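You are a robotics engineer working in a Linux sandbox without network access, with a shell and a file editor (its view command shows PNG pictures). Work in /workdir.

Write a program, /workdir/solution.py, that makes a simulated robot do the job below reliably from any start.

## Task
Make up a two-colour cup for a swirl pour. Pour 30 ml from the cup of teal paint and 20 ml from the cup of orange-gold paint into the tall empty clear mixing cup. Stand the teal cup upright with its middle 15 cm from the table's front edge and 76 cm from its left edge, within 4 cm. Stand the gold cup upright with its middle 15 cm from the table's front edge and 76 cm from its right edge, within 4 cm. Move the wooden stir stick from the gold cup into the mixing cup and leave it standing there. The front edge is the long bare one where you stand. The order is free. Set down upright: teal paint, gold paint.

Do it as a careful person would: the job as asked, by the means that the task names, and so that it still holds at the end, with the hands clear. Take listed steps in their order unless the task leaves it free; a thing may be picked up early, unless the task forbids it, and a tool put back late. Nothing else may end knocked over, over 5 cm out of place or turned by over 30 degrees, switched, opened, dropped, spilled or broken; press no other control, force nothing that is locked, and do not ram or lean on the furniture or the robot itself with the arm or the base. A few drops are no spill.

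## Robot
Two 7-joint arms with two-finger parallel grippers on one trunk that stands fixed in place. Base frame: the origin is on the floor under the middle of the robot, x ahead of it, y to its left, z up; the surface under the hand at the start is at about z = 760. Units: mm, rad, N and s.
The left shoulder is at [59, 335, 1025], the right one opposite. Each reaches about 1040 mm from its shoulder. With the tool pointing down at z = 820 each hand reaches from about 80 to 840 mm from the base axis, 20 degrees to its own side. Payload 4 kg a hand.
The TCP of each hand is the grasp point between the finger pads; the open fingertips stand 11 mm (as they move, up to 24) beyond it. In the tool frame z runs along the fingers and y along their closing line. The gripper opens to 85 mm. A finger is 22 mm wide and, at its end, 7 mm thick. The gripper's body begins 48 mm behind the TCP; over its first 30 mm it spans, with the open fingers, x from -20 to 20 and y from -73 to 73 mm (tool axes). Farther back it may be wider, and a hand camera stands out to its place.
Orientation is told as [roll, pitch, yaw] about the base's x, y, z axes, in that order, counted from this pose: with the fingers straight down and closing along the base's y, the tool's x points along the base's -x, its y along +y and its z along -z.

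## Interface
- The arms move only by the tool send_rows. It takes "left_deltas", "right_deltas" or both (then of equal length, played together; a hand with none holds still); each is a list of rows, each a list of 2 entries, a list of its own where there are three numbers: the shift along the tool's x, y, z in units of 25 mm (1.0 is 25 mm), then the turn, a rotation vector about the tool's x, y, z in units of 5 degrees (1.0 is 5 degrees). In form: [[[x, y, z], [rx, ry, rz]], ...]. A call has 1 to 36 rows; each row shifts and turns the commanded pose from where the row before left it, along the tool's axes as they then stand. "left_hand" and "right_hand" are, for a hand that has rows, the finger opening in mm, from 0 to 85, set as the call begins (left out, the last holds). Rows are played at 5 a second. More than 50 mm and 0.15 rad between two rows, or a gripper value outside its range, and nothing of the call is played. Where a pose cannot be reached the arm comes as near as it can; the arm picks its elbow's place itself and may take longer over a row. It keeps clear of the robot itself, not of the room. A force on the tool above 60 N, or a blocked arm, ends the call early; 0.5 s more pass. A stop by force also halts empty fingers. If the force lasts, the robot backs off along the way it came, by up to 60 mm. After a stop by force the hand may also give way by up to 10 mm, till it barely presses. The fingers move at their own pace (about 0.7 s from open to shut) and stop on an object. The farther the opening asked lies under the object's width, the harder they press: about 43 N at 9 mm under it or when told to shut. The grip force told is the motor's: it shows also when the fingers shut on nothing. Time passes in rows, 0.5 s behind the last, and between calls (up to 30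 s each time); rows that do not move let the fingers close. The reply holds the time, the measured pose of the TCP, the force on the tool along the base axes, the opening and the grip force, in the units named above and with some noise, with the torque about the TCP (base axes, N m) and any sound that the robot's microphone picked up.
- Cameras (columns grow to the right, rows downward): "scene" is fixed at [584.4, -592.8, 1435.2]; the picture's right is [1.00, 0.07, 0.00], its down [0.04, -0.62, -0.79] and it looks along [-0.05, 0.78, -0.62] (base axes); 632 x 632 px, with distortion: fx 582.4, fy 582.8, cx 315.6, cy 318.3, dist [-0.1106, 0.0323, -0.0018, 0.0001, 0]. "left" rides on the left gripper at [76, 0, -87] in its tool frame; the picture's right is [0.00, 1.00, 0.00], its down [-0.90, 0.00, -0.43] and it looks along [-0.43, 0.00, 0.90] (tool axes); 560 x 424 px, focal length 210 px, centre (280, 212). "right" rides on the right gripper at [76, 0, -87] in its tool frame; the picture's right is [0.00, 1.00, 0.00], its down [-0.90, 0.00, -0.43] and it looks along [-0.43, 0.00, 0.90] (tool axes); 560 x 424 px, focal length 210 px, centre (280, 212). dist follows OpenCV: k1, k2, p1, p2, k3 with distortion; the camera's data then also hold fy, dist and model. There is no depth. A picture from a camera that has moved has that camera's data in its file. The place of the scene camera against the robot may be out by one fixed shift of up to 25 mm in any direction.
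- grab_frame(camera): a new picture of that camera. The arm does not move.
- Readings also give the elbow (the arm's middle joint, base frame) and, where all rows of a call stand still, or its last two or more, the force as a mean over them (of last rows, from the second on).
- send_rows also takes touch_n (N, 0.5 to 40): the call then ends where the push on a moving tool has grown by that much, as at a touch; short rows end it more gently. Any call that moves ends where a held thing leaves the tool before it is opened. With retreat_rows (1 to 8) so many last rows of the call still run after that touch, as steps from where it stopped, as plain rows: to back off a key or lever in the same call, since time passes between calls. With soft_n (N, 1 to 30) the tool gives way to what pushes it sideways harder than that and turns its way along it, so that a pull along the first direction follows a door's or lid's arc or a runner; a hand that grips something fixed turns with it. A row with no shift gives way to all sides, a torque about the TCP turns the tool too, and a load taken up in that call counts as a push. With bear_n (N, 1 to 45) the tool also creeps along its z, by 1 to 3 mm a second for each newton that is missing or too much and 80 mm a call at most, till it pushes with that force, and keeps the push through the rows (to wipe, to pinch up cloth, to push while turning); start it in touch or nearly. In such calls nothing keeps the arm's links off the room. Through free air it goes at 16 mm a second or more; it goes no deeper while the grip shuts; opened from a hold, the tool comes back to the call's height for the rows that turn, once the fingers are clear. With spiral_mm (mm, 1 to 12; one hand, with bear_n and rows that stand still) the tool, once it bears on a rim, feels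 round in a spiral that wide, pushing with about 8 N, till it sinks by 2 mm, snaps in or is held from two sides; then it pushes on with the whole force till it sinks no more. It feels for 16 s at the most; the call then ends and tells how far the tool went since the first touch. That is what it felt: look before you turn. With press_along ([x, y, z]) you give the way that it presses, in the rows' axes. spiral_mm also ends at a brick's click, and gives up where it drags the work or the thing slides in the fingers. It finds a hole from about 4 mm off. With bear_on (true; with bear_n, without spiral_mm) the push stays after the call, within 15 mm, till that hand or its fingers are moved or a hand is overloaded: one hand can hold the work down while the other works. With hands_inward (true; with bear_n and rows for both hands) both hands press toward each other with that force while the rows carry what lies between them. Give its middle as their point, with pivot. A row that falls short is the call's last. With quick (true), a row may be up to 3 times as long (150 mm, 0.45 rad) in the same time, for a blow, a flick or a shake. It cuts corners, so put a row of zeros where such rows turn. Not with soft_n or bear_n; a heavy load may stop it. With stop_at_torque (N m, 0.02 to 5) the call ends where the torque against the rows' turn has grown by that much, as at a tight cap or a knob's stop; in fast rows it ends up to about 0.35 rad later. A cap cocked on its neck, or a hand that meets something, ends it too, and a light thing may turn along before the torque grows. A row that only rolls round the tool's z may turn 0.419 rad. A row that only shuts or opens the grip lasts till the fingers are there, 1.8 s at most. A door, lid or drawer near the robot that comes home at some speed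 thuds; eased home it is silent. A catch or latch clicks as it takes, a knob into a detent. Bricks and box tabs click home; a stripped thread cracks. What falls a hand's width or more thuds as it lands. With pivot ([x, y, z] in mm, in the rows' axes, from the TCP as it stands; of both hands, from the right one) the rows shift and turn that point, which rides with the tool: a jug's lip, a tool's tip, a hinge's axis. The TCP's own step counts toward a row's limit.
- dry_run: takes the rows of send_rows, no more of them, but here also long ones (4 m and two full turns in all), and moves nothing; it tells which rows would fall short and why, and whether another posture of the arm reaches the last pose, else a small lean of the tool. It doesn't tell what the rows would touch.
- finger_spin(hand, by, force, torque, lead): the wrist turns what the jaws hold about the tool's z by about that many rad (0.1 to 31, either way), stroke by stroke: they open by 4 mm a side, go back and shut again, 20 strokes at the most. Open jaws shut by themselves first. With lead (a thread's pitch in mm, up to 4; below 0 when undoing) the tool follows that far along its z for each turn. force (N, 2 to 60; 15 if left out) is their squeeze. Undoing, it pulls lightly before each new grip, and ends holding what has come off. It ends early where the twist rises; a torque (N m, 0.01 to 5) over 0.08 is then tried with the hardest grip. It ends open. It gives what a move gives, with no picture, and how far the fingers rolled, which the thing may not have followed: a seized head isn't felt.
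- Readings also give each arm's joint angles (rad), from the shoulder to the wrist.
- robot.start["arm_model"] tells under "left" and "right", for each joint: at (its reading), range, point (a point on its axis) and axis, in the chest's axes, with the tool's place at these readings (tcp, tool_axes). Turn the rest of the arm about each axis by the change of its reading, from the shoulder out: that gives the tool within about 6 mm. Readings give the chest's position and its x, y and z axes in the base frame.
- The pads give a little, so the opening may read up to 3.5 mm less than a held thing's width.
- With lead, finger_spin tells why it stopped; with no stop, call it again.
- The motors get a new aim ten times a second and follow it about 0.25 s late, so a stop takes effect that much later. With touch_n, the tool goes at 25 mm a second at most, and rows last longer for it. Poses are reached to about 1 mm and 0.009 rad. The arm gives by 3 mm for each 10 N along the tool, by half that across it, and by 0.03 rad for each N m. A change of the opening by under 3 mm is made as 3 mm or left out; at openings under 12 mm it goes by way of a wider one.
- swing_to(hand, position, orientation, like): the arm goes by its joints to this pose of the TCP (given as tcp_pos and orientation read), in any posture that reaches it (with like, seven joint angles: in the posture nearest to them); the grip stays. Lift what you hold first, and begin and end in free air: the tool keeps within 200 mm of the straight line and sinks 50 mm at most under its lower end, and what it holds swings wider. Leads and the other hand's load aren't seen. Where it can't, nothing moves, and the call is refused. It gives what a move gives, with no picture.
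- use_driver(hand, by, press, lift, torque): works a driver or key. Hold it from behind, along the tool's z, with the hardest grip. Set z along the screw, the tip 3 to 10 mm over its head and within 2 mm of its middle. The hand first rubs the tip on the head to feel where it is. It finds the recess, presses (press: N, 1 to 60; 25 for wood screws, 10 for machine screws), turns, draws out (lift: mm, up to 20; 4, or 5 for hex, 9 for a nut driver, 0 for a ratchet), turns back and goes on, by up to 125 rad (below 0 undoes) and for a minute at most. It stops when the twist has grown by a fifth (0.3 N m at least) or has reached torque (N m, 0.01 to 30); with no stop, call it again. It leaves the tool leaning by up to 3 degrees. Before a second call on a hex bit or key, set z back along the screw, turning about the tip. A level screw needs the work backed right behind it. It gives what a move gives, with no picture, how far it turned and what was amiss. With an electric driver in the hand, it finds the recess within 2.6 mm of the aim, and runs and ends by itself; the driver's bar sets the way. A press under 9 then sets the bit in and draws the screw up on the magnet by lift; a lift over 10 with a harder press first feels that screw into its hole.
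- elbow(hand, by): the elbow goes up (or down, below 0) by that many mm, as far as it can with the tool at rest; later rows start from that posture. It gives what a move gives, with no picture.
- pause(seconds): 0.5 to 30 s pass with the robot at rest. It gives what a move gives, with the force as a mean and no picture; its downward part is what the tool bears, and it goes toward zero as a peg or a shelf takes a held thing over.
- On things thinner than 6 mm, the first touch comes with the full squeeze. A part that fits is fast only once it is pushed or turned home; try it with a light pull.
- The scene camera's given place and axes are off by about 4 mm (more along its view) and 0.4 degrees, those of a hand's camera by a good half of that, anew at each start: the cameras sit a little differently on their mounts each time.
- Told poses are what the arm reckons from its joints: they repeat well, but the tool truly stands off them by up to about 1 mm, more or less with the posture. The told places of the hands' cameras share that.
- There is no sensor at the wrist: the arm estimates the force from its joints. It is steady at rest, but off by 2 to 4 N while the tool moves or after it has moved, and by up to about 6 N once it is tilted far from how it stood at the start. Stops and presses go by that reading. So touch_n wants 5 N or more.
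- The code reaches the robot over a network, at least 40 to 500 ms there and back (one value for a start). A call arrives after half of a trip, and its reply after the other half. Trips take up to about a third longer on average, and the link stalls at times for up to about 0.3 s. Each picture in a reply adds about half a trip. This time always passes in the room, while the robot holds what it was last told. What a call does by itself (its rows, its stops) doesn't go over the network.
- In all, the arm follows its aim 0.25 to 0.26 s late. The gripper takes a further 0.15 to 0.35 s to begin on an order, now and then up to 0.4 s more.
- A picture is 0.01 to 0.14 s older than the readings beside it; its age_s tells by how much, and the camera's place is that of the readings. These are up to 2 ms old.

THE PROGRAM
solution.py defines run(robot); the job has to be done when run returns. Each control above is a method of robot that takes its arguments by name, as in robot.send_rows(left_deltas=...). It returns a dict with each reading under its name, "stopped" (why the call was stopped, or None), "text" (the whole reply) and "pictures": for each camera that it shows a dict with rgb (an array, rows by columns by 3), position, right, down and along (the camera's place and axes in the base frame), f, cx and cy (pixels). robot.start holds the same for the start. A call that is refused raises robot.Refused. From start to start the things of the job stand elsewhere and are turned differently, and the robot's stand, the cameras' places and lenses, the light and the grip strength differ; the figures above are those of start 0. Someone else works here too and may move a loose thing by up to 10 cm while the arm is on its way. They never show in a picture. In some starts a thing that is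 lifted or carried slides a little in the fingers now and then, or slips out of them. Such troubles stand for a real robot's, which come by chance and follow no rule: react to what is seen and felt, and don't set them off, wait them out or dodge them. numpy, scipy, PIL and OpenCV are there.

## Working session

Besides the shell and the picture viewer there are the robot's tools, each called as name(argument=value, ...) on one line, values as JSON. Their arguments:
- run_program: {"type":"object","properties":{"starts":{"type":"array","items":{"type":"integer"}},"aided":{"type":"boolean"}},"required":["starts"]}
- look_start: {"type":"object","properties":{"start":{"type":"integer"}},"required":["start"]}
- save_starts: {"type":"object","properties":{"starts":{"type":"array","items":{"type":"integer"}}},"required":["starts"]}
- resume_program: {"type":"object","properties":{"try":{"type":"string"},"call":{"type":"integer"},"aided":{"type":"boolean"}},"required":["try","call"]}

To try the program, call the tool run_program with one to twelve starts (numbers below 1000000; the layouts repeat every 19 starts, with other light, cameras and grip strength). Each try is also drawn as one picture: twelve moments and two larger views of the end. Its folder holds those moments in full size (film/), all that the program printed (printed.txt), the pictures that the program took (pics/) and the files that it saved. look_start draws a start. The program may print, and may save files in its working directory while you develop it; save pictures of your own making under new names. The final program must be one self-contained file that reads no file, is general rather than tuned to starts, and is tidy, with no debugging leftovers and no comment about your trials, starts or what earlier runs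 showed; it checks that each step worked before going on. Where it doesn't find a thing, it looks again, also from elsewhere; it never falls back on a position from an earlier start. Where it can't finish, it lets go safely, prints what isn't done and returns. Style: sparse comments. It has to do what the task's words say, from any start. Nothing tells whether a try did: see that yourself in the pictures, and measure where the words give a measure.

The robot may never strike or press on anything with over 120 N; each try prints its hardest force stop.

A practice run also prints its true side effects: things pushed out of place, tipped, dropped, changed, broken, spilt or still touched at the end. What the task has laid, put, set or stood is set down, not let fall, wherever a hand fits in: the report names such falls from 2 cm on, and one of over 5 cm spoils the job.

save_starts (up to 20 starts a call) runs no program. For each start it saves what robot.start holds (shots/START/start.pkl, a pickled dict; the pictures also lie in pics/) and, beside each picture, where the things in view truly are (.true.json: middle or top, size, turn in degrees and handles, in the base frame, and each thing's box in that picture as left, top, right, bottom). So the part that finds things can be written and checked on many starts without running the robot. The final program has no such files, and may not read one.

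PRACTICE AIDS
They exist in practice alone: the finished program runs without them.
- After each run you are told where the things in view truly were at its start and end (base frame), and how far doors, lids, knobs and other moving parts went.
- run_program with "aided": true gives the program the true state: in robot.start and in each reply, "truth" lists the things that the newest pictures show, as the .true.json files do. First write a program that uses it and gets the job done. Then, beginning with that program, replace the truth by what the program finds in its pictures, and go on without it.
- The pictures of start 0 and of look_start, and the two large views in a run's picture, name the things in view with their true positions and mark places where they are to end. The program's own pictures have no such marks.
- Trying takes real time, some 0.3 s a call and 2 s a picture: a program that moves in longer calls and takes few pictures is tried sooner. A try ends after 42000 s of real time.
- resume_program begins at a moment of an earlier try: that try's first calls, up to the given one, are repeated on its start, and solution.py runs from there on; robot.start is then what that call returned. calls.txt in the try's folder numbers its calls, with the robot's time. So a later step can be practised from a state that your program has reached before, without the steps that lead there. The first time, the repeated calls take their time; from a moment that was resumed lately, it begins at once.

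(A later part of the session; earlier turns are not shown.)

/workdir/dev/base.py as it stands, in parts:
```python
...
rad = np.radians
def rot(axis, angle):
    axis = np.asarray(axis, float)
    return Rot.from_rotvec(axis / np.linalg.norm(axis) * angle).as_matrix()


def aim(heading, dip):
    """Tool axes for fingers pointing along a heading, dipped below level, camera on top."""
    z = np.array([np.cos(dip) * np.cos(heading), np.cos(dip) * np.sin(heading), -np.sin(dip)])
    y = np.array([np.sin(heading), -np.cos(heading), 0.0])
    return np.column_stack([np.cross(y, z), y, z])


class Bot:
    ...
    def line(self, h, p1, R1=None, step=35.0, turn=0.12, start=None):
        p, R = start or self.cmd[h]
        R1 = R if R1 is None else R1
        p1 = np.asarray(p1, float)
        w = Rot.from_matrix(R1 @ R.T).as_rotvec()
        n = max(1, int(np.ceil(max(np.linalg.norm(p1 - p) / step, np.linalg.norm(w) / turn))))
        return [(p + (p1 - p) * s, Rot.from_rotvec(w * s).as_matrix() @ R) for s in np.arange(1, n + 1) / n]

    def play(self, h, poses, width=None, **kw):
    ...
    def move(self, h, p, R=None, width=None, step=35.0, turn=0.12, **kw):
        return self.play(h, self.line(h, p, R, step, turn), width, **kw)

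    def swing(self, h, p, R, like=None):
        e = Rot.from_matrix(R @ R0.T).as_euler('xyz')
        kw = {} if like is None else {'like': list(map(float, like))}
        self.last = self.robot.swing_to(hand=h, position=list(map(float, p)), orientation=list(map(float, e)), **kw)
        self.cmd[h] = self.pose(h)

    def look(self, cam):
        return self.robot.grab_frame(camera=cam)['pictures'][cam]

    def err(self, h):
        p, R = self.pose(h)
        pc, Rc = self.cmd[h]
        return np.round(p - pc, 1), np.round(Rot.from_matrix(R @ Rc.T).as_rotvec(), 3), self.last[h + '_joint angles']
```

View /workdir/runs/002_start0/film.png

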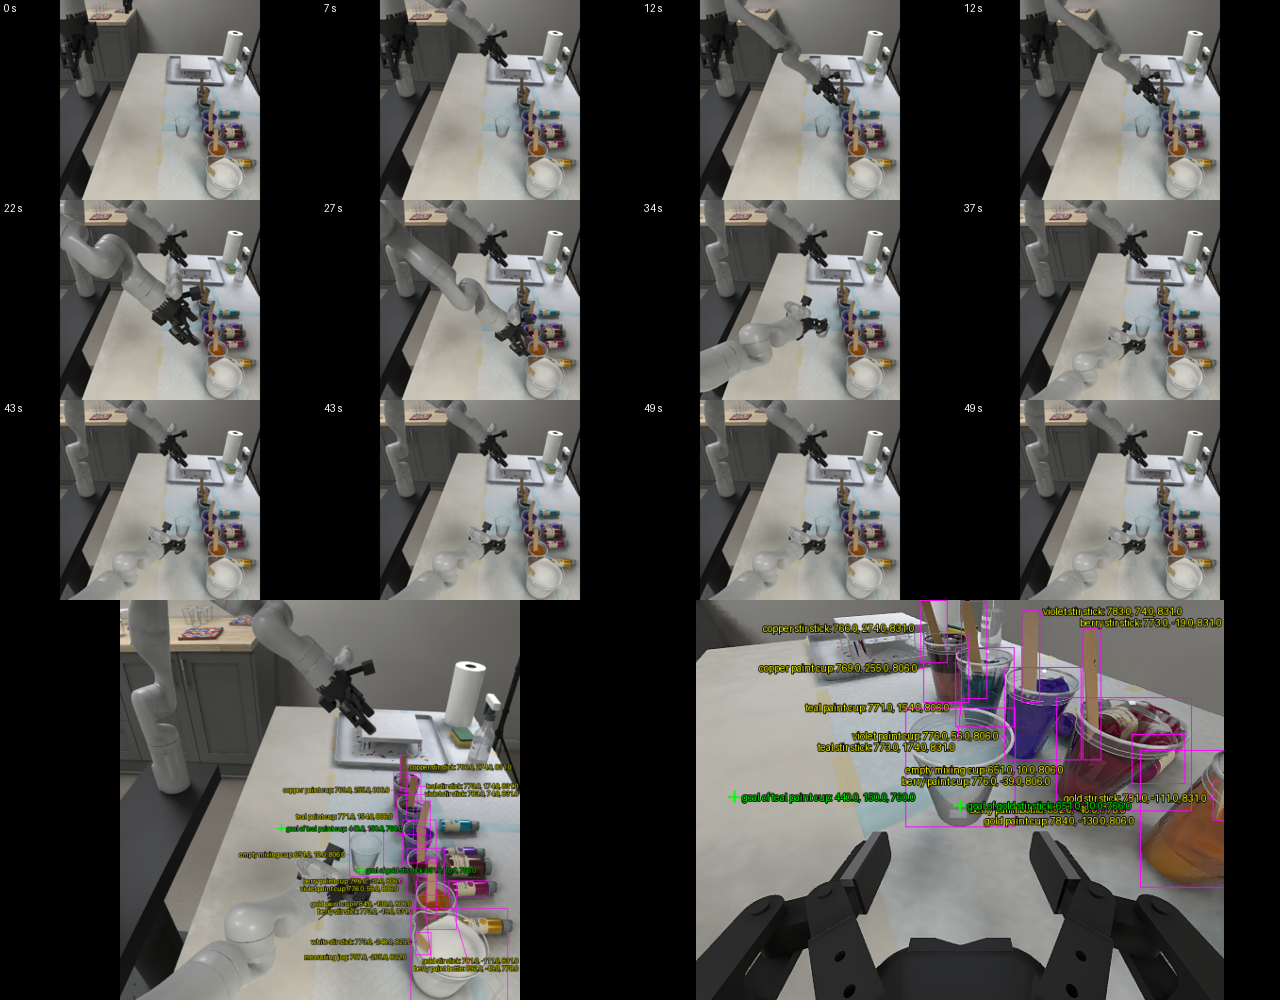

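```bash
cd /workdir; cat > dev/mont.py <<'EOF'
import sys,cv2,numpy as np,glob
# mont.py out cols scale [crop=x0,y0,x1,y1] files...
out,cols,scale=sys.argv[1],int(sys.argv[2]),float(sys.argv[3]); a=sys.argv[4:]
crop=None
if a[0].startswith('crop='): crop=list(map(int,a[0][5:].split(','))); a=a[1:]
ims=[]
for f in a:
    im=cv2.imread(f)
    if crop: im=im[crop[1]:crop[3],crop[0]:crop[2]]
    im=cv2.resize(im,None,fx=scale,fy=scale,interpolation=cv2.INTER_CUBIC if scale>=1 else cv2.INTER_AREA)
    cv2.putText(im,f.split('/')[-1][:-4],(3,14),0,0.5,(0,255,255),1); ims.append(im)
h=max(i.shape[0] for i in ims); w=max(i.shape[1] for i in ims)
ims=[cv2.copyMakeBorder(i,0,h-i.shape[0],0,w-i.shape[1],0) for i in ims]
while len(ims)%cols: ims.append(np.zeros_like(ims[0]))
cv2.imwrite(out,np.vstack([np.hstack(ims[k:k+cols]) for k in range(0,len(ims),cols)]))
EOF
P=runs/002_start0/pics; python3 dev/mont.py dev/v.png 3 1.15 $P/003_left.png $P/005_left.png $P/007_left.png $P/014_right.png $P/016_right.png $P/022_right.png
```

```text
(no output)
```

View /workdir/dev/v.png

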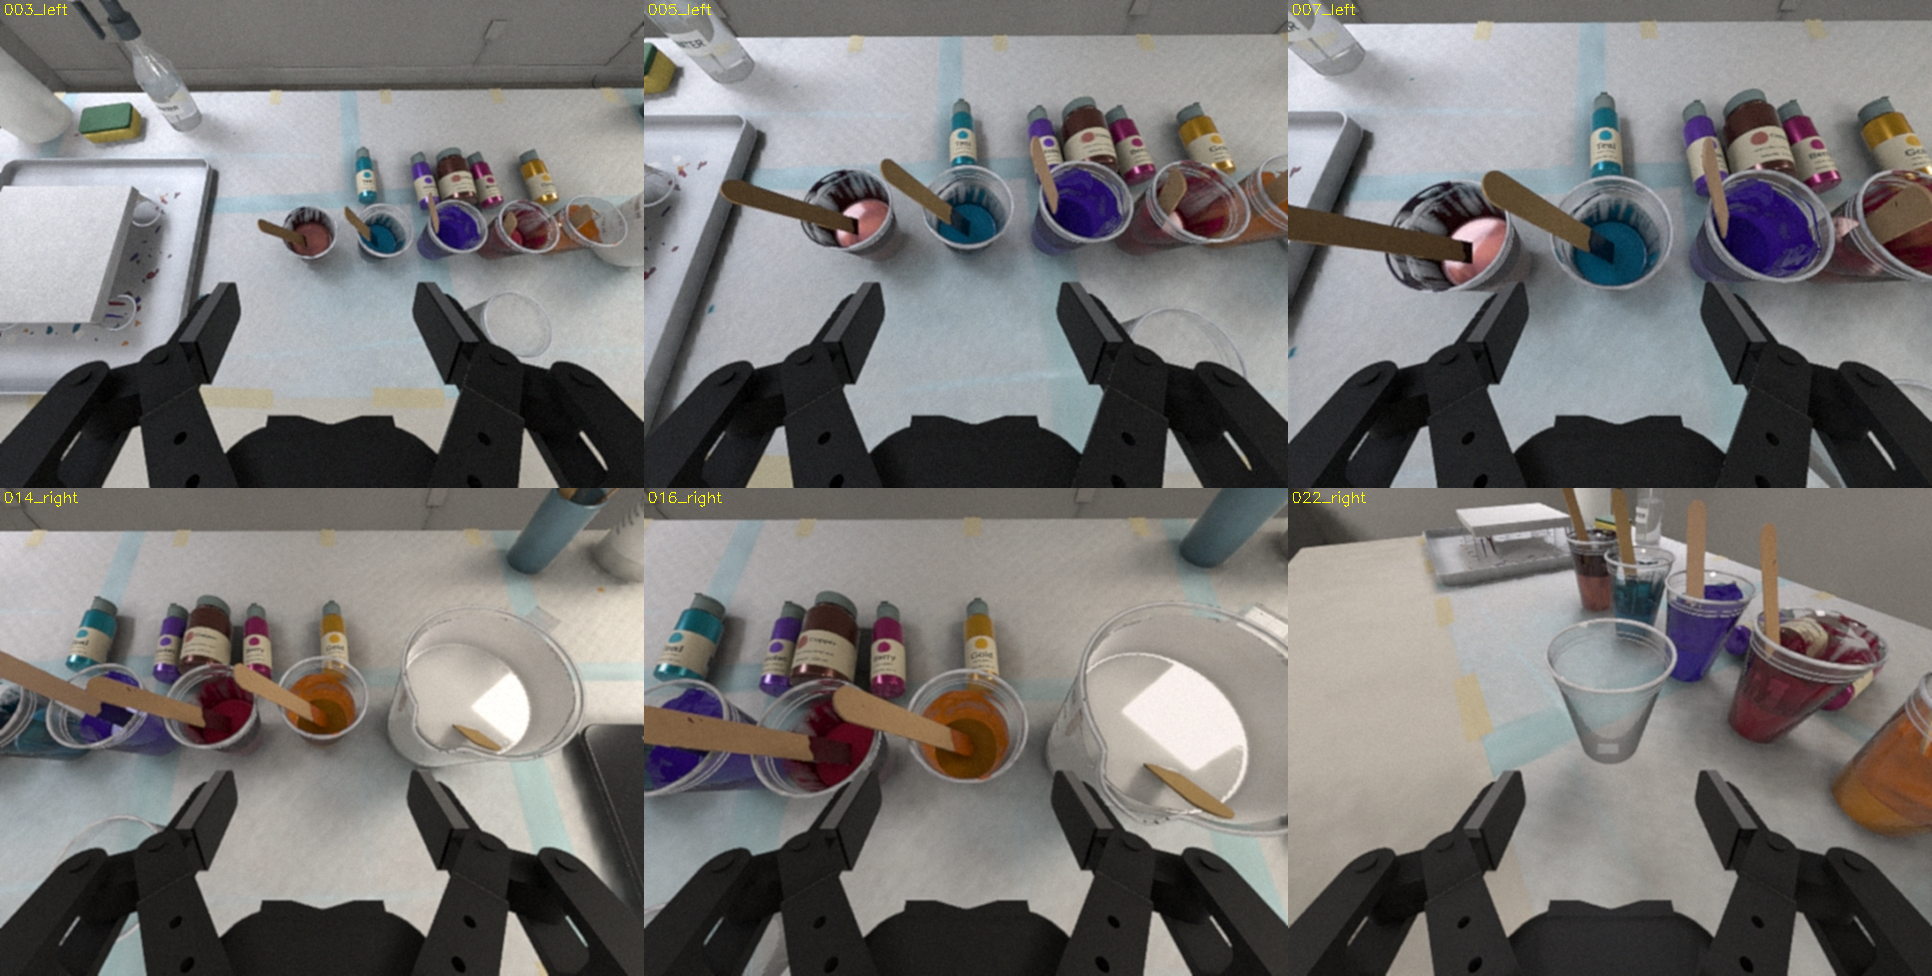

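```bash
cd /workdir; python3 -c "
import numpy as np
r0,r1,H=22.5,34,84
z=(np.arange(168)+.5)/2; r=r0+(r1-r0)*z/H
for t in range(30,84,3):
    x=r1-(H-z)/np.tan(np.radians(t)); u=np.clip(x/r,-1,1)
    print(t,round((r*r*(np.arccos(u)-u*np.sqrt(1-u*u))).sum()*.5/1000,1),end=' | ')
print()
for h in range(5,60,5): print(h,round((np.pi*r[z<h]**2).sum()*.5/1000,1),end=' | ')
"
cat > dev/e2.py <<'EOF'

def run(robot):
    b = Bot(robot)
    T = {t['name']: t for t in robot.start['truth']}
    teal = np.array(T['teal paint cup']['centre']); mix = np.array(T['empty mixing cup']['centre'])
    h, o = 'left', 'right'
    R = aim(0, rad(35))
    b.swing(h, teal + [-120, 40, 180], R)
    Ro = aim(rad(70), rad(20))
    b.swing(o, mix - Ro[:, 2] * 140 + [0, 0, 170], Ro)
    g = teal + [0, 0, 44 - 26]
    b.move(h, g - R[:, 2] * 80, R)
    b.look(h)
    b.move(h, g, R, step=12)
    b.move(h, g, R)
    print(b.err(h))
    b.look(h)
    for w in (74, 70, 67, 64, 61):
        b.play(h, [b.cmd[h]] * 3, width=w)
        print(w, b.last[h + '_width'], b.last[h + '_gripper_force'], b.last[h + '_contact_force'], b.last.get(h + '_mean force'))
        if b.last[h + '_gripper_force'] > 10: break
    b.look(h)
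    b.move(h, g + [0, 0, 15], step=5)
    print(robot.pause(seconds=2)[h + '_mean force'])
    b.move(h, g + [-110, 0, 15], step=12)
    b.move(h, [mix[0] - 110, g[1], g[2] + 15], step=12)
    b.move(h, [mix[0] - 110, mix[1], g[2] + 15], step=12)
    b.look(h)
    b.move(o, mix - Ro[:, 2] * 120 + [0, 0, -10], Ro)
    print(b.err(o))
    b.look(o)
    lip_t = R.T @ np.array([36.5, 0, 26])
    def pose(t):
        s = min(1, t / 45)
        lip = mix + [-73 + s * 58, 0, 59 + min(1, t / 20) * 20 - s * 12]
        Rt = rot([0, 1, 0], rad(t)) @ R
        return lip - Rt @ lip_t, Rt
    t = 0
    for t1 in (30, 45, 52, 56, 59, 62, 65, 68, 71, 73):
        b.play(h, [pose(x) for x in np.linspace(t, t1, int((t1 - t) / 1.5) + 2)[1:]])
        t = t1
        f = [robot.pause(seconds=1.5)[h + '_mean force'][2] for i in range(2)]
        print(t, b.last['clock'], b.err(h), b.last[h + '_width'], f)
        b.look(o); r = robot.grab_frame(camera=h)
        print([(x['name'], x.get('centre'), x.get('tilt'), x.get('yaw')) for x in r['truth'] if 'teal' in x['name'] or 'mix' in x['name']], [x for x in r['truth'] if 'centre' not in x])
    b.play(h, [pose(x) for x in np.linspace(t, 0, 30)[1:]])
    b.look(o); b.look(h)
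    b.move(o, mix - Ro[:, 2] * 140 + [0, 0, 170], Ro)
    R2 = aim(rad(30), rad(35))
    b.move(h, [440, 150, g[2] + 15], R2, step=12, turn=0.05)
    b.move(h, [440, 150, g[2]], R2, step=4)
    print(b.err(h))
    b.play(h, [b.cmd[h]] * 3, width=85)
    b.move(h, b.cmd[h][0] - R2[:, 2] * 50 + [0, 0, 20], step=12)
    b.move(h, b.cmd[h][0] + [0, 0, 120], step=20)
    print(b.err(h))
    b.look(h)
EOF
cat dev/base.py dev/e2.py > solution.py
```

```text
30 149.9 | 33 143.0 | 36 135.7 | 39 128.2 | 42 120.2 | 45 111.7 | 48 102.7 | 51 93.0 | 54 82.5 | 57 71.1 | 60 59.3 | 63 48.0 | 66 37.3 | 69 27.5 | 72 18.8 | 75 11.2 | 78 5.0 | 81 0.8 | 
5 8.2 | 10 16.9 | 15 26.1 | 20 35.8 | 25 46.1 | 30 57.0 | 35 68.4 | 40 80.4 | 45 93.0 | 50 106.2 | 55 120.0 | 
```

run_program(starts=[0], aided=true)

```text
start 0: the program ran to its end; ended at 155 s after 81 calls; force stops 0; side effects: none; picture: runs/003_start0/film.png
truly, at the start (base frame, mm): teal paint cup middle [771.0, 154.0, 806.0], turned -90.0 degrees; empty mixing cup middle [651.0, 10.0, 806.0], turned -134.0 degrees; bare table front top [417.0, 0.0, 760.0], turned -90.0 degrees; gold paint cup middle [784.0, -130.0, 806.0], turned -90.0 degrees; gold stir stick middle [781.0, -111.0, 831.0], turned -173.0 degrees; cup pour top [651.0, 10.0, 766.0], turned -134.0 degrees
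truly, at the end (base frame, mm): teal paint cup middle [443.0, 153.0, 804.0], turned -61.0 degrees; empty mixing cup middle [651.0, 10.0, 806.0], turned -134.0 degrees; bare table front top [417.0, 0.0, 760.0], turned -90.0 degrees; gold paint cup middle [784.0, -130.0, 806.0], turned -90.0 degrees; gold stir stick middle [781.0, -111.0, 831.0], turned -173.0 degrees; cup pour top [651.0, 10.0, 766.0], turned -134.0 degrees; teal stir stick middle [439.0, 171.0, 828.0], turned -164.0 degrees; berry stir stick middle [773.0, -19.0, 831.0], turned -171.0 degrees; berry paint cup middle [776.0, -39.0, 806.0], turned -90.0 degrees; white stir stick middle [773.0, -248.0, 825.0], turned -103.0 degrees; measuring jug middle [797.0, -265.0, 822.0], turned 133.0 degrees; violet stir stick middle [782.0, 73.0, 830.0], turned 161.0 degrees; violet paint cup middle [776.0, 56.0, 806.0], turned -90.0 degrees; gold paint bottle middle [895.0, -145.0, 778.0], turned -88.0 degrees; berry paint bottle middle [892.0, -49.0, 778.0], turned -84.0 degrees; copper paint jar middle [892.0, 8.0, 787.0], turned -88.0 degrees
.0], 61, -90.0), ('empty mixing cup', [651.0, 10.0, 806.0], 0, -134.0), ('teal stir stick', [621.0, 14.0, 873.0], 75, 103.0)] [{'name': 'bare table front', 'top': [417.0, 0.0, 760.0], 'size': [1700.0, 220.0], 'yaw': -90.0}, {'name': 'cup pour', 'top': [651.0, 10.0, 766.0], 'size': [33.0, 33.0], 'yaw': -134.0}]
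65 101.2 (array([ 0.2,  0.4, -0.1]), array([ 0.002, -0.004, -0.006]), [0.326, 1.093, -0.641, 0.668, -2.69, -1.623, 2.442]) 64.0 [-0.46, -0.48]
[('teal paint cup', [581.0, 10.0, 884.0], 64, -90.0), ('empty mixing cup', [651.0, 10.0, 806.0], 0, -134.0), ('teal stir stick', [624.0, 14.0, 874.0], 74, 98.0)] [{'name': 'bare table front', 'top': [417.0, 0.0, 760.0], 'size': [1700.0, 220.0], 'yaw': -90.0}, {'name': 'cup pour', 'top': [651.0, 10.0, 766.0], 'size': [33.0, 33.0], 'yaw': -134.0}]
68 109.1 (array([-0.5,  0.3, -0.8]), array([-0.004,  0.002, -0.006]), [0.344, 1.147, -0.646, 0.539, -2.704, -1.728, 2.48]) 64.0 [-1.5, -1.52]
[('teal paint cup', [582.0, 11.0, 887.0], 67, -90.0), ('empty mixing cup', [651.0, 10.0, 806.0], 0, -134.0), ('teal stir stick', [624.0, 14.0, 873.0], 77, 97.0)] [{'name': 'bare table front', 'top': [417.0, 0.0, 760.0], 'size': [1700.0, 220.0], 'yaw': -90.0}, {'name': 'cup pour', 'top': [651.0, 10.0, 766.0], 'size': [33.0, 33.0], 'yaw': -134.0}]
71 117.0 (array([0.2, 0.7, 0.1]), array([-0.003, -0.007, -0.005]), [0.374, 1.206, -0.644, 0.386, -2.707, -1.841, 2.519]) 64.0 [-1.15, -1.08]
[('teal paint cup', [583.0, 11.0, 890.0], 70, -90.0), ('empty mixing cup', [651.0, 10.0, 806.0], 0, -134.0), ('teal stir stick', [624.0, 14.0, 874.0], 80, 97.0)] [{'name': 'bare table front', 'top': [417.0, 0.0, 760.0], 'size': [1700.0, 220.0], 'yaw': -90.0}, {'name': 'cup pour', 'top': [651.0, 10.0, 766.0], 'size': [33.0, 33.0], 'yaw': -134.0}]
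73 124.7 (array([-0.4,  0.4, -1. ]), array([ 0.002,  0.004, -0.004]), [0.431, 1.299, -0.632, 0.15, -2.698, -1.997, 2.578]) 64.0 [-0.98, -0.95]
[('teal paint cup', [583.0, 10.0, 891.0], 72, -90.0), ('empty mixing cup', [651.0, 10.0, 806.0], 0, -134.0), ('teal stir stick', [626.0, 12.0, 874.0], 82, 95.0)] [{'name': 'bare table front', 'top': [417.0, 0.0, 760.0], 'size': [1700.0, 220.0], 'yaw': -90.0}, {'name': 'cup pour', 'top': [651.0, 10.0, 766.0], 'size': [33.0, 33.0], 'yaw': -134.0}]
(array([ 0.7,  1.4, -2.2]), array([-0.   , -0.004, -0.006]), [1.023, 0.827, -0.084, 2.206, -1.662, -1.03, 0.126])
(array([-0.3,  2.2, -1.9]), array([-0.002, -0.001, -0.007]), [1.051, 0.384, -0.197, 2.103, -2.04, -1.25, 0.674])
```

```bash
cd /workdir; sed 's/\[{.*//' runs/003_start0/printed.txt | cut -c1-230 | head -24; P=runs/003_start0/pics; ls $P/*.png | xargs -n1 basename | tr '\n' ' '; python3 dev/mont.py dev/v.png 4 1.5 crop=120,0,440,300 $(ls $P/*right.png | tail -n +2); python3 dev/mont.py dev/v2.png 4 0.85 $(ls $P/*left.png | tail -n +2)
```

```text
(array([-0.6, -0.2,  0.3]), array([ 0.001, -0.   , -0.002]), [0.506, 0.935, 0.223, 1.712, -0.473, -0.428, 0.072])
74 74.4 0.1 [-2.4, -0.1, 0.6] [-2.32, -0.12, 0.61]
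70 70.4 0.0 [-2.4, -0.1, 0.5] [-2.36, -0.12, 0.6]
67 67.5 1.2 [-2.5, 0.0, 0.5] [-2.44, -0.07, 0.55]
64 65.9 4.5 [-2.4, 0.0, 1.0] [-2.45, 0.03, 0.75]
61 64.3 12.4 [-2.3, -0.3, 2.8] [-2.48, -0.18, 1.57]
[-0.08, 1.18, 0.02]
(array([-0.5, -0.6,  0.3]), array([-0.004,  0.001, -0.003]), [-0.541, 1.199, -0.714, 1.799, -1.382, 0.567, 2.81])
30 52.0 (array([-1.3,  0.8,  0.1]), array([-0.002,  0.001, -0.002]), [0.52, 0.681, -0.281, 1.614, -2.36, -0.667, 1.854]) 64.0 [-1.0, -1.0]
[('teal paint cup', [563.0, 11.0, 855.0], 30, -90.0), ('empty mixing cup', [651.0, 10.0, 806.0], 0, -134.0), ('teal stir stick', [585.0, 27.0, 873.0], 46, 158.0)] 
45 61.4 (array([-1. ,  0.4, -0.7]), array([-0.002, -0.001, -0.007]), [0.354, 0.824, -0.466, 1.258, -2.62, -1.028, 2.234]) 64.0 [-0.7, -0.71]
[('teal paint cup', [579.0, 11.0, 866.0], 45, -90.0), ('empty mixing cup', [651.0, 10.0, 806.0], 0, -134.0), ('teal stir stick', [610.0, 24.0, 873.0], 61, 134.0)] 
52 69.5 (array([-1.1,  0.7,  0. ]), array([-0.005,  0.001, -0.007]), [0.326, 0.897, -0.515, 1.086, -2.69, -1.216, 2.335]) 64.0 [-0.32, -0.27]
[('teal paint cup', [579.0, 11.0, 872.0], 52, -90.0), ('empty mixing cup', [651.0, 10.0, 806.0], 0, -134.0), ('teal stir stick', [614.0, 21.0, 873.0], 69, 122.0)] 
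56 77.5 (array([-0.3,  0.5, -0.1]), array([-0.002,  0.004, -0.006]), [0.325, 0.949, -0.531, 0.967, -2.719, -1.337, 2.382]) 64.0 [-1.25, -1.25]
[('teal paint cup', [580.0, 11.0, 876.0], 56, -90.0), ('empty mixing cup', [651.0, 10.0, 806.0], 0, -134.0), ('teal stir stick', [615.0, 21.0, 875.0], 73, 120.0)] 
59 85.3 (array([-0.2,  1. , -0.6]), array([ 0.002, -0.002, -0.006]), [0.3, 1.004, -0.628, 0.88, -2.658, -1.435, 2.375]) 64.0 [-0.52, -0.55]
[('teal paint cup', [580.0, 11.0, 878.0], 58, -90.0), ('empty mixing cup', [651.0, 10.0, 806.0], 0, -134.0), ('teal stir stick', [621.0, 14.0, 872.0], 72, 103.0)] 
62 93.2 (array([-0.7,  0.5, -0.4]), array([-0.004, -0.001, -0.005]), [0.307, 1.044, -0.637, 0.785, -2.679, -1.522, 2.409]) 64.0 [-0.11, -0.12]
[('teal paint cup', [580.0, 11.0, 882.0], 61, -90.0), ('empty mixing cup', [651.0, 10.0, 806.0], 0, -134.0), ('teal stir stick', [621.0, 14.0, 873.0], 75, 103.0)] 
65 101.2 (array([ 0.2,  0.4, -0.1]), array([ 0.002, -0.004, -0.006]), [0.326, 1.093, -0.641, 0.668, -2.69, -1.623, 2.442]) 64.0 [-0.46, -0.48]
[('teal paint cup', [581.0, 10.0, 884.0], 64, -90.0), ('empty mixing cup', [651.0, 10.0, 806.0], 0, -134.0), ('teal stir stick', [624.0, 14.0, 874.0], 74, 98.0)] 
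68 109.1 (array([-0.5,  0.3, -0.8]), array([-0.004,  0.002, -0.006]), [0.344, 1.147, -0.646, 0.539, -2.704, -1.728, 2.48]) 64.0 [-1.5, -1.52]
[('teal paint cup', [582.0, 11.0, 887.0], 67, -90.0), ('empty mixing cup', [651.0, 10.0, 806.0], 0, -134.0), ('teal stir stick', [624.0, 14.0, 873.0], 77, 97.0)] 
000_left.png 000_right.png 000_scene.png 006_left.png 009_left.png 017_left.png 025_left.png 028_right.png 033_right.png 035_left.png 040_right.png 041_left.png 046_right.png 048_left.png 053_right.png 054_left.png 059_right.png 061_left.png 066_right.png 067_left.png 072_right.png 073_left.png 078_right.png 079_left.png 084_right.png 085_left.png 090_right.png 091_left.png 094_right.png 095_left.png 104_left.png 
```

View /workdir/dev/v.png

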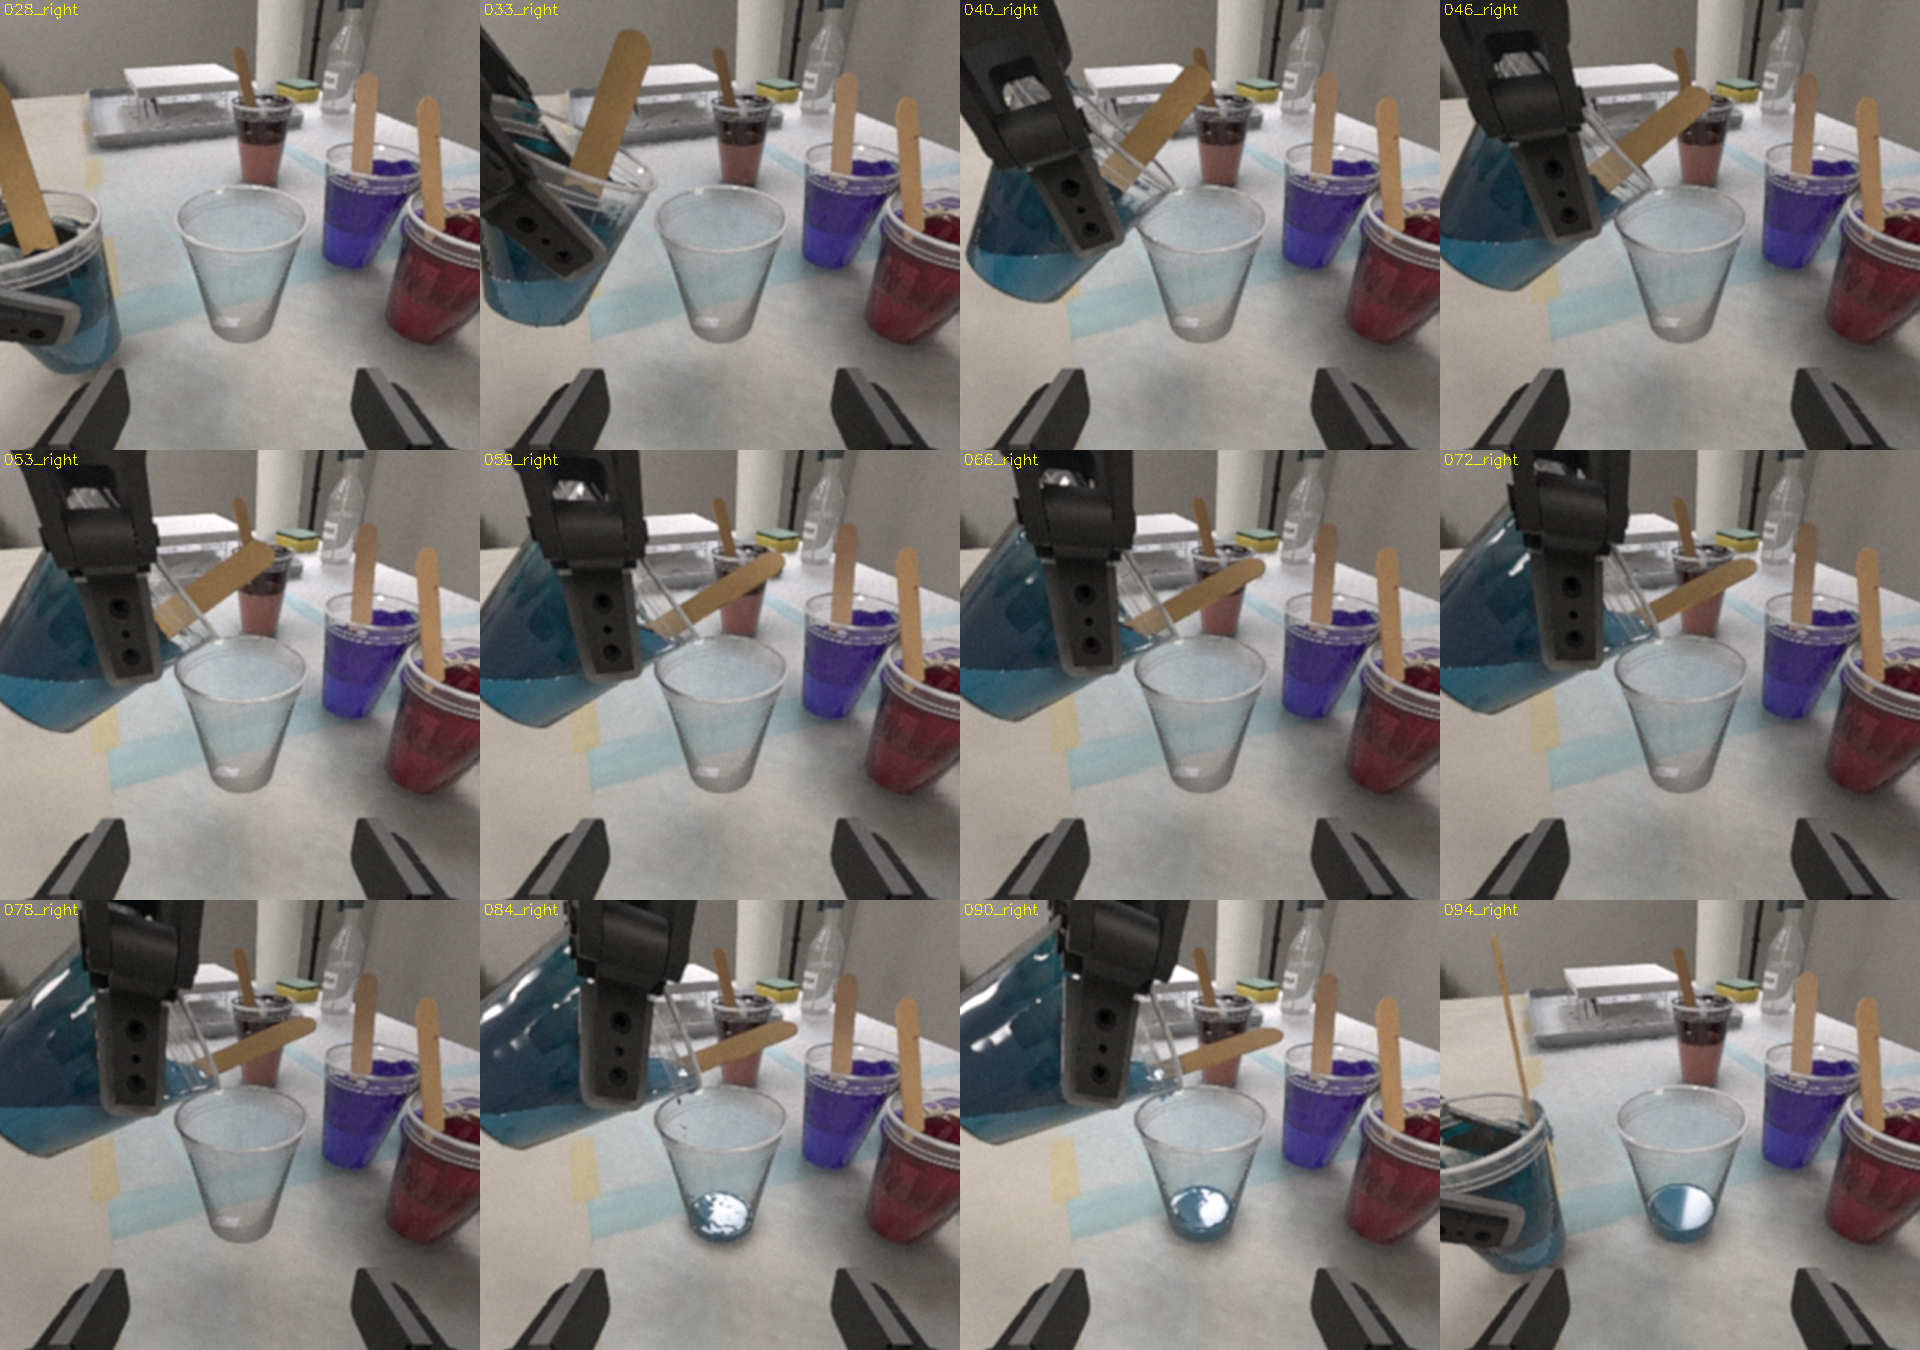

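View /workdir/dev/v2.png

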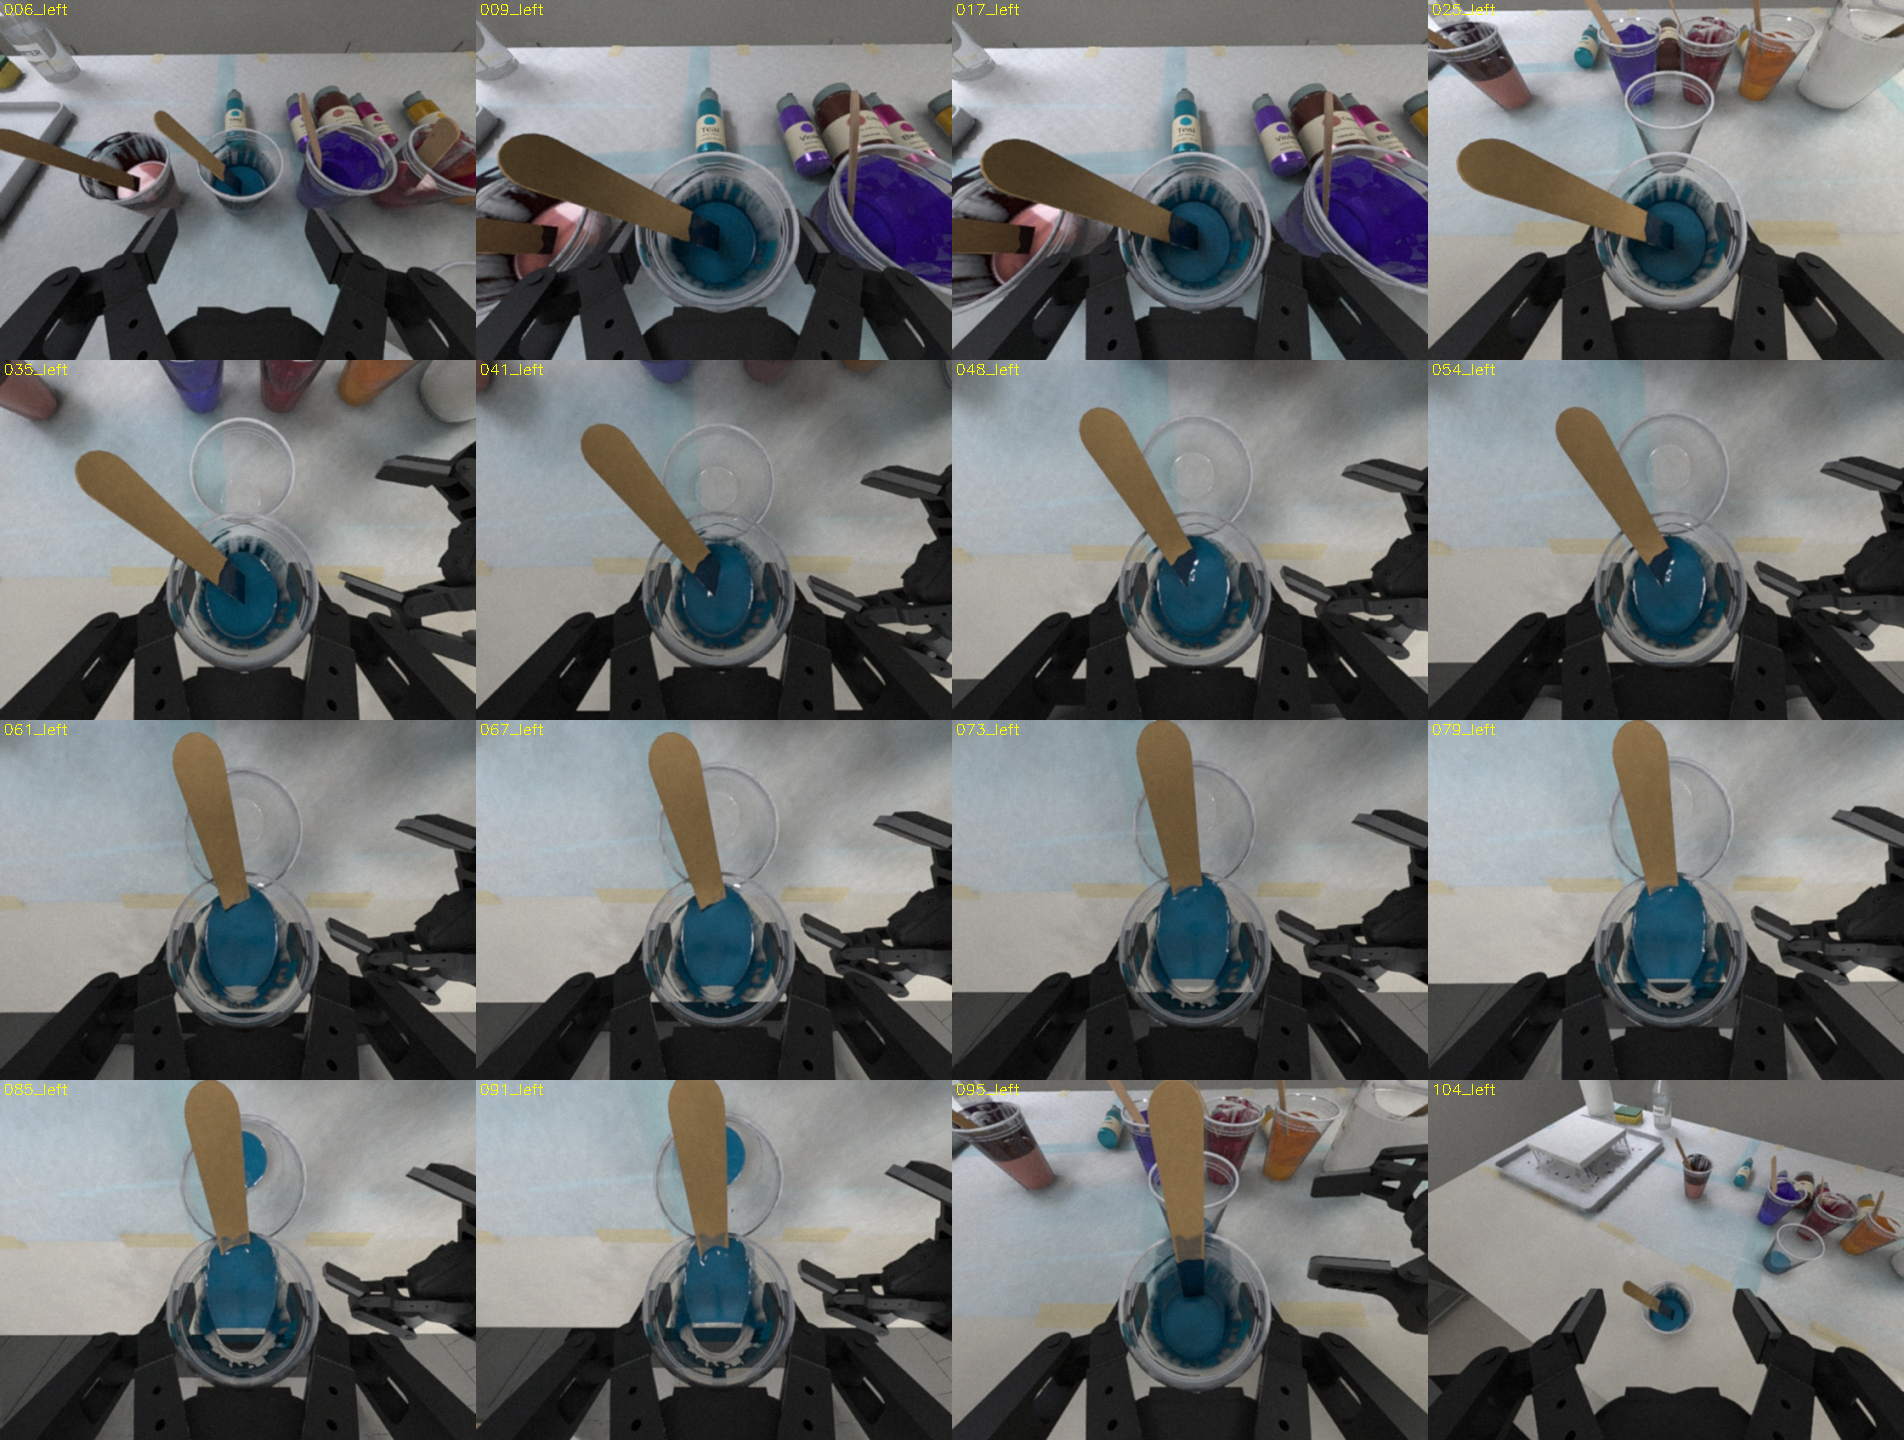

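```bash
cd /workdir; cat > dev/e3.py <<'EOF'

def run(robot):
    b = Bot(robot)
    c = robot.start['pictures']['scene']
    a, r, d = c['along'], c['right'], c['down']
    P = c['position'] + a * 560
    h = 'right'
    b.move('left', [300, 650, 1200])
    R = np.column_stack([-d, np.cross(r, -d), r])
    R = Rot.from_matrix(R).as_matrix()
    b.swing(h, P + r * 130, R)
    b.move(h, P + r * 130, R)
    print(b.pose(h), b.err(h))
    b.look('scene')
    R = R @ rot([0, 0, 1], rad(90))
    b.swing(h, P + r * 130, R)
    for w in (85, 64, 30, 0):
        b.play(h, [(P + r * 130, R)] * 6, width=w)
        print(b.pose(h), b.err(h))
        b.look('scene')
        b.look(h)
    r = robot.dry_run(right_deltas=[[[0, 0, 4], [0, 0, 0]], [[0, 0, 20], [0, 0, 0]], [[0, 0, -20], [0, 0, 0]]])
    print(r)
    r = robot.dry_run(right_deltas=[[[0, 0, 1], [0, 0, 0]], [[0, 0, -2], [0, 0, 3]]])
    print(r)
    print([x for x in dir(robot) if not x.startswith('_')])
EOF
cat dev/base.py dev/e3.py > solution.py
```

```text
(no output)
```

run_program(starts=[0])

```text
start 0: the program ran to its end; ended at 34 s after 19 calls; force stops 0; side effects: none; picture: runs/004_start0/film.png
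truly, at the start (base frame, mm): teal paint cup middle [771.0, 154.0, 806.0], turned -90.0 degrees; empty mixing cup middle [651.0, 10.0, 806.0], turned -134.0 degrees; bare table front top [417.0, 0.0, 760.0], turned -90.0 degrees; gold paint cup middle [784.0, -130.0, 806.0], turned -90.0 degrees; gold stir stick middle [781.0, -111.0, 831.0], turned -173.0 degrees; cup pour top [651.0, 10.0, 766.0], turned -134.0 degrees
truly, at the end (base frame, mm): teal paint cup middle [771.0, 154.0, 806.0], turned -90.0 degrees; empty mixing cup middle [651.0, 10.0, 806.0], turned -134.0 degrees; bare table front top [417.0, 0.0, 760.0], turned -90.0 degrees; gold paint cup middle [784.0, -130.0, 806.0], turned -90.0 degrees; gold stir stick middle [781.0, -111.0, 831.0], turned -173.0 degrees; cup pour top [651.0, 10.0, 766.0], turned -134.0 degrees; white stir stick middle [773.0, -248.0, 825.0], turned -103.0 degrees; berry stir stick middle [773.0, -19.0, 831.0], turned -171.0 degrees; measuring jug middle [797.0, -265.0, 822.0], turned 133.0 degrees; berry paint cup middle [776.0, -39.0, 806.0], turned -90.0 degrees; violet stir stick middle [783.0, 74.0, 831.0], turned 161.0 degrees; violet paint cup middle [776.0, 56.0, 806.0], turned -90.0 degrees; gold paint bottle middle [895.0, -145.0, 778.0], turned -88.0 degrees; berry paint bottle middle [892.0, -49.0, 778.0], turned -84.0 degrees; copper paint jar middle [892.0, 8.0, 787.0], turned -88.0 degrees; gold bottle cap middle [939.0, -144.0, 778.0], turned -88.0 degrees
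(array([ 684.9, -144.6, 1088.2]), array([[-0.04324153,  0.05052164,  0.99778642],
       [ 0.61853241, -0.78294456,  0.06644903],
       [ 0.78456856,  0.62003659,  0.00260645]])) (array([-0.1,  0.8, -0.2]), array([-0.001, -0.003,  0.   ]), [0.665, 0.588, 0.257, 2.159, -0.419, -1.141, 0.702])
(array([ 685.1, -146.2, 1087.8]), array([[ 0.05528554,  0.04138179,  0.99761268],
       [-0.78620791, -0.61409298,  0.06904302],
       [ 0.61548407, -0.78814806, -0.00141577]])) (array([ 0.1, -0.8, -0.6]), array([0.005, 0.002, 0.003]), [0.028, 0.686, -0.621, 2.138, -0.442, -1.358, -0.389])
(array([ 685.1, -145.6, 1087.9]), array([[ 4.97807739e-02,  3.90782251e-02,  9.97995374e-01],
       [-7.86575641e-01, -6.14242260e-01,  6.32867076e-02],
       [ 6.15484066e-01, -7.88149312e-01,  1.60524899e-04]])) (array([ 0.1, -0.2, -0.5]), array([ 0.005,  0.   , -0.003]), [0.035, 0.686, -0.621, 2.135, -0.452, -1.363, -0.386])
(array([ 685.1, -145.6, 1087.9]), array([[ 4.97807739e-02,  3.90782251e-02,  9.97995374e-01],
       [-7.86575641e-01, -6.14242260e-01,  6.32867076e-02],
       [ 6.15484066e-01, -7.88149312e-01,  1.60524899e-04]])) (array([ 0.1, -0.2, -0.5]), array([ 0.005,  0.   , -0.003]), [0.035, 0.686, -0.621, 2.135, -0.452, -1.363, -0.386])
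(array([ 685.1, -145.6, 1087.9]), array([[ 4.97807739e-02,  3.90782251e-02,  9.97995374e-01],
       [-7.86575641e-01, -6.14242260e-01,  6.32867076e-02],
       [ 6.15484066e-01, -7.88149312e-01,  1.60524899e-04]])) (array([ 0.1, -0.2, -0.5]), array([ 0.005,  0.   , -0.003]), [0.035, 0.686, -0.621, 2.135, -0.452, -1.363, -0.386])
{'stopped': None, 'text': 'right hand would fall short: row 2, 3 (row 2: joint 4 at its end (1 is at the shoulder); short by 208.0 mm and 0.0 rad; another posture of the arm reaches the last pose)', 'right hand would fall short': 'row 2, 3 (row 2: joint 4 at its end (1 is at the shoulder); short by 208.0 mm and 0.0 rad; another posture of the arm reaches the last pose)', 'pictures': {}}
{'stopped': None, 'text': 'every row is in reach', 'every row is in reach': '', 'pictures': {}}
['Refused', 'start']
```

```bash
cd /workdir; cat > dev/cam.py <<'EOF'
import json,cv2,numpy as np
def load(f):
    c=json.load(open(f[:-4]+'.json'))
    for k in ('position','right','down','along','dist'):
        if k in c: c[k]=np.array(c[k],float)
    c['rgb']=cv2.imread(f)[:,:,::-1].copy()
    return c
def project(c,P):
    q=np.asarray(P,float)-c['position']
    z=q@c['along']; x=q@c['right']/z; y=q@c['down']/z
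    if 'dist' in c:
        k1,k2,p1,p2,k3=c['dist']; r2=x*x+y*y; g=1+r2*(k1+r2*(k2+r2*k3))
        x,y=x*g+2*p1*x*y+p2*(r2+2*x*x),y*g+p1*(r2+2*y*y)+2*p2*x*y
    return np.stack([c['cx']+c['f']*x,c['cy']+c.get('fy',c['f'])*y],-1)
EOF
python3 - <<'EOF'
import sys; sys.path.insert(0,'/workdir/dev')
from cam import *; import glob
fs=sorted(glob.glob('/workdir/runs/004_start0/pics/*scene.png'))[1:]
R1=np.array([[-0.04324153,  0.05052164,  0.99778642],[ 0.61853241, -0.78294456,  0.06644903],[ 0.78456856,  0.62003659,  0.00260645]])
R2=np.array([[.0498,.0391,.998],[-.7866,-.6142,.0633],[.6155,-.7881,0]])
out=[]
for i,f in enumerate(fs):
    c=load(f); R=R1 if i==0 else R2; p=np.array([684.9,-144.6,1088.2]) if i==0 else np.array([685.1,-145.6,1087.9])
    s=2.2
    zz,uu=np.meshgrid(np.arange(-360,50,1/s),np.arange(130,-110,-1/s))
    ax=R[:,0] if i==0 else R[:,1]
    uv=project(c,p+zz[...,None]*R[:,2]+uu[...,None]*ax).astype(np.float32)
    im=cv2.remap(c['rgb'][:,:,::-1],uv[...,0],uv[...,1],cv2.INTER_CUBIC)
    im=(255*(im/255.)**0.55).astype(np.uint8)
    ov=im.copy()
    for z in range(-360,50,20): cv2.line(ov,(int((z+360)*s),0),(int((z+360)*s),900),(0,255,0),1); cv2.putText(im,str(z),(int((z+360)*s)+2,12),0,.35,(0,255,255))
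    for u in range(-100,130,20): cv2.line(ov,(0,int((130-u)*s)),(1000,int((130-u)*s)),(0,255,0),1); cv2.putText(im,str(u),(2,int((130-u)*s)-2),0,.35,(0,255,255))
    out.append(cv2.addWeighted(im,.75,ov,.25,0))
cv2.imwrite('/workdir/dev/v.png',np.vstack([np.hstack(out[:2]),np.hstack([out[2],out[4]])]))
EOF
```

```text
(no output)
```

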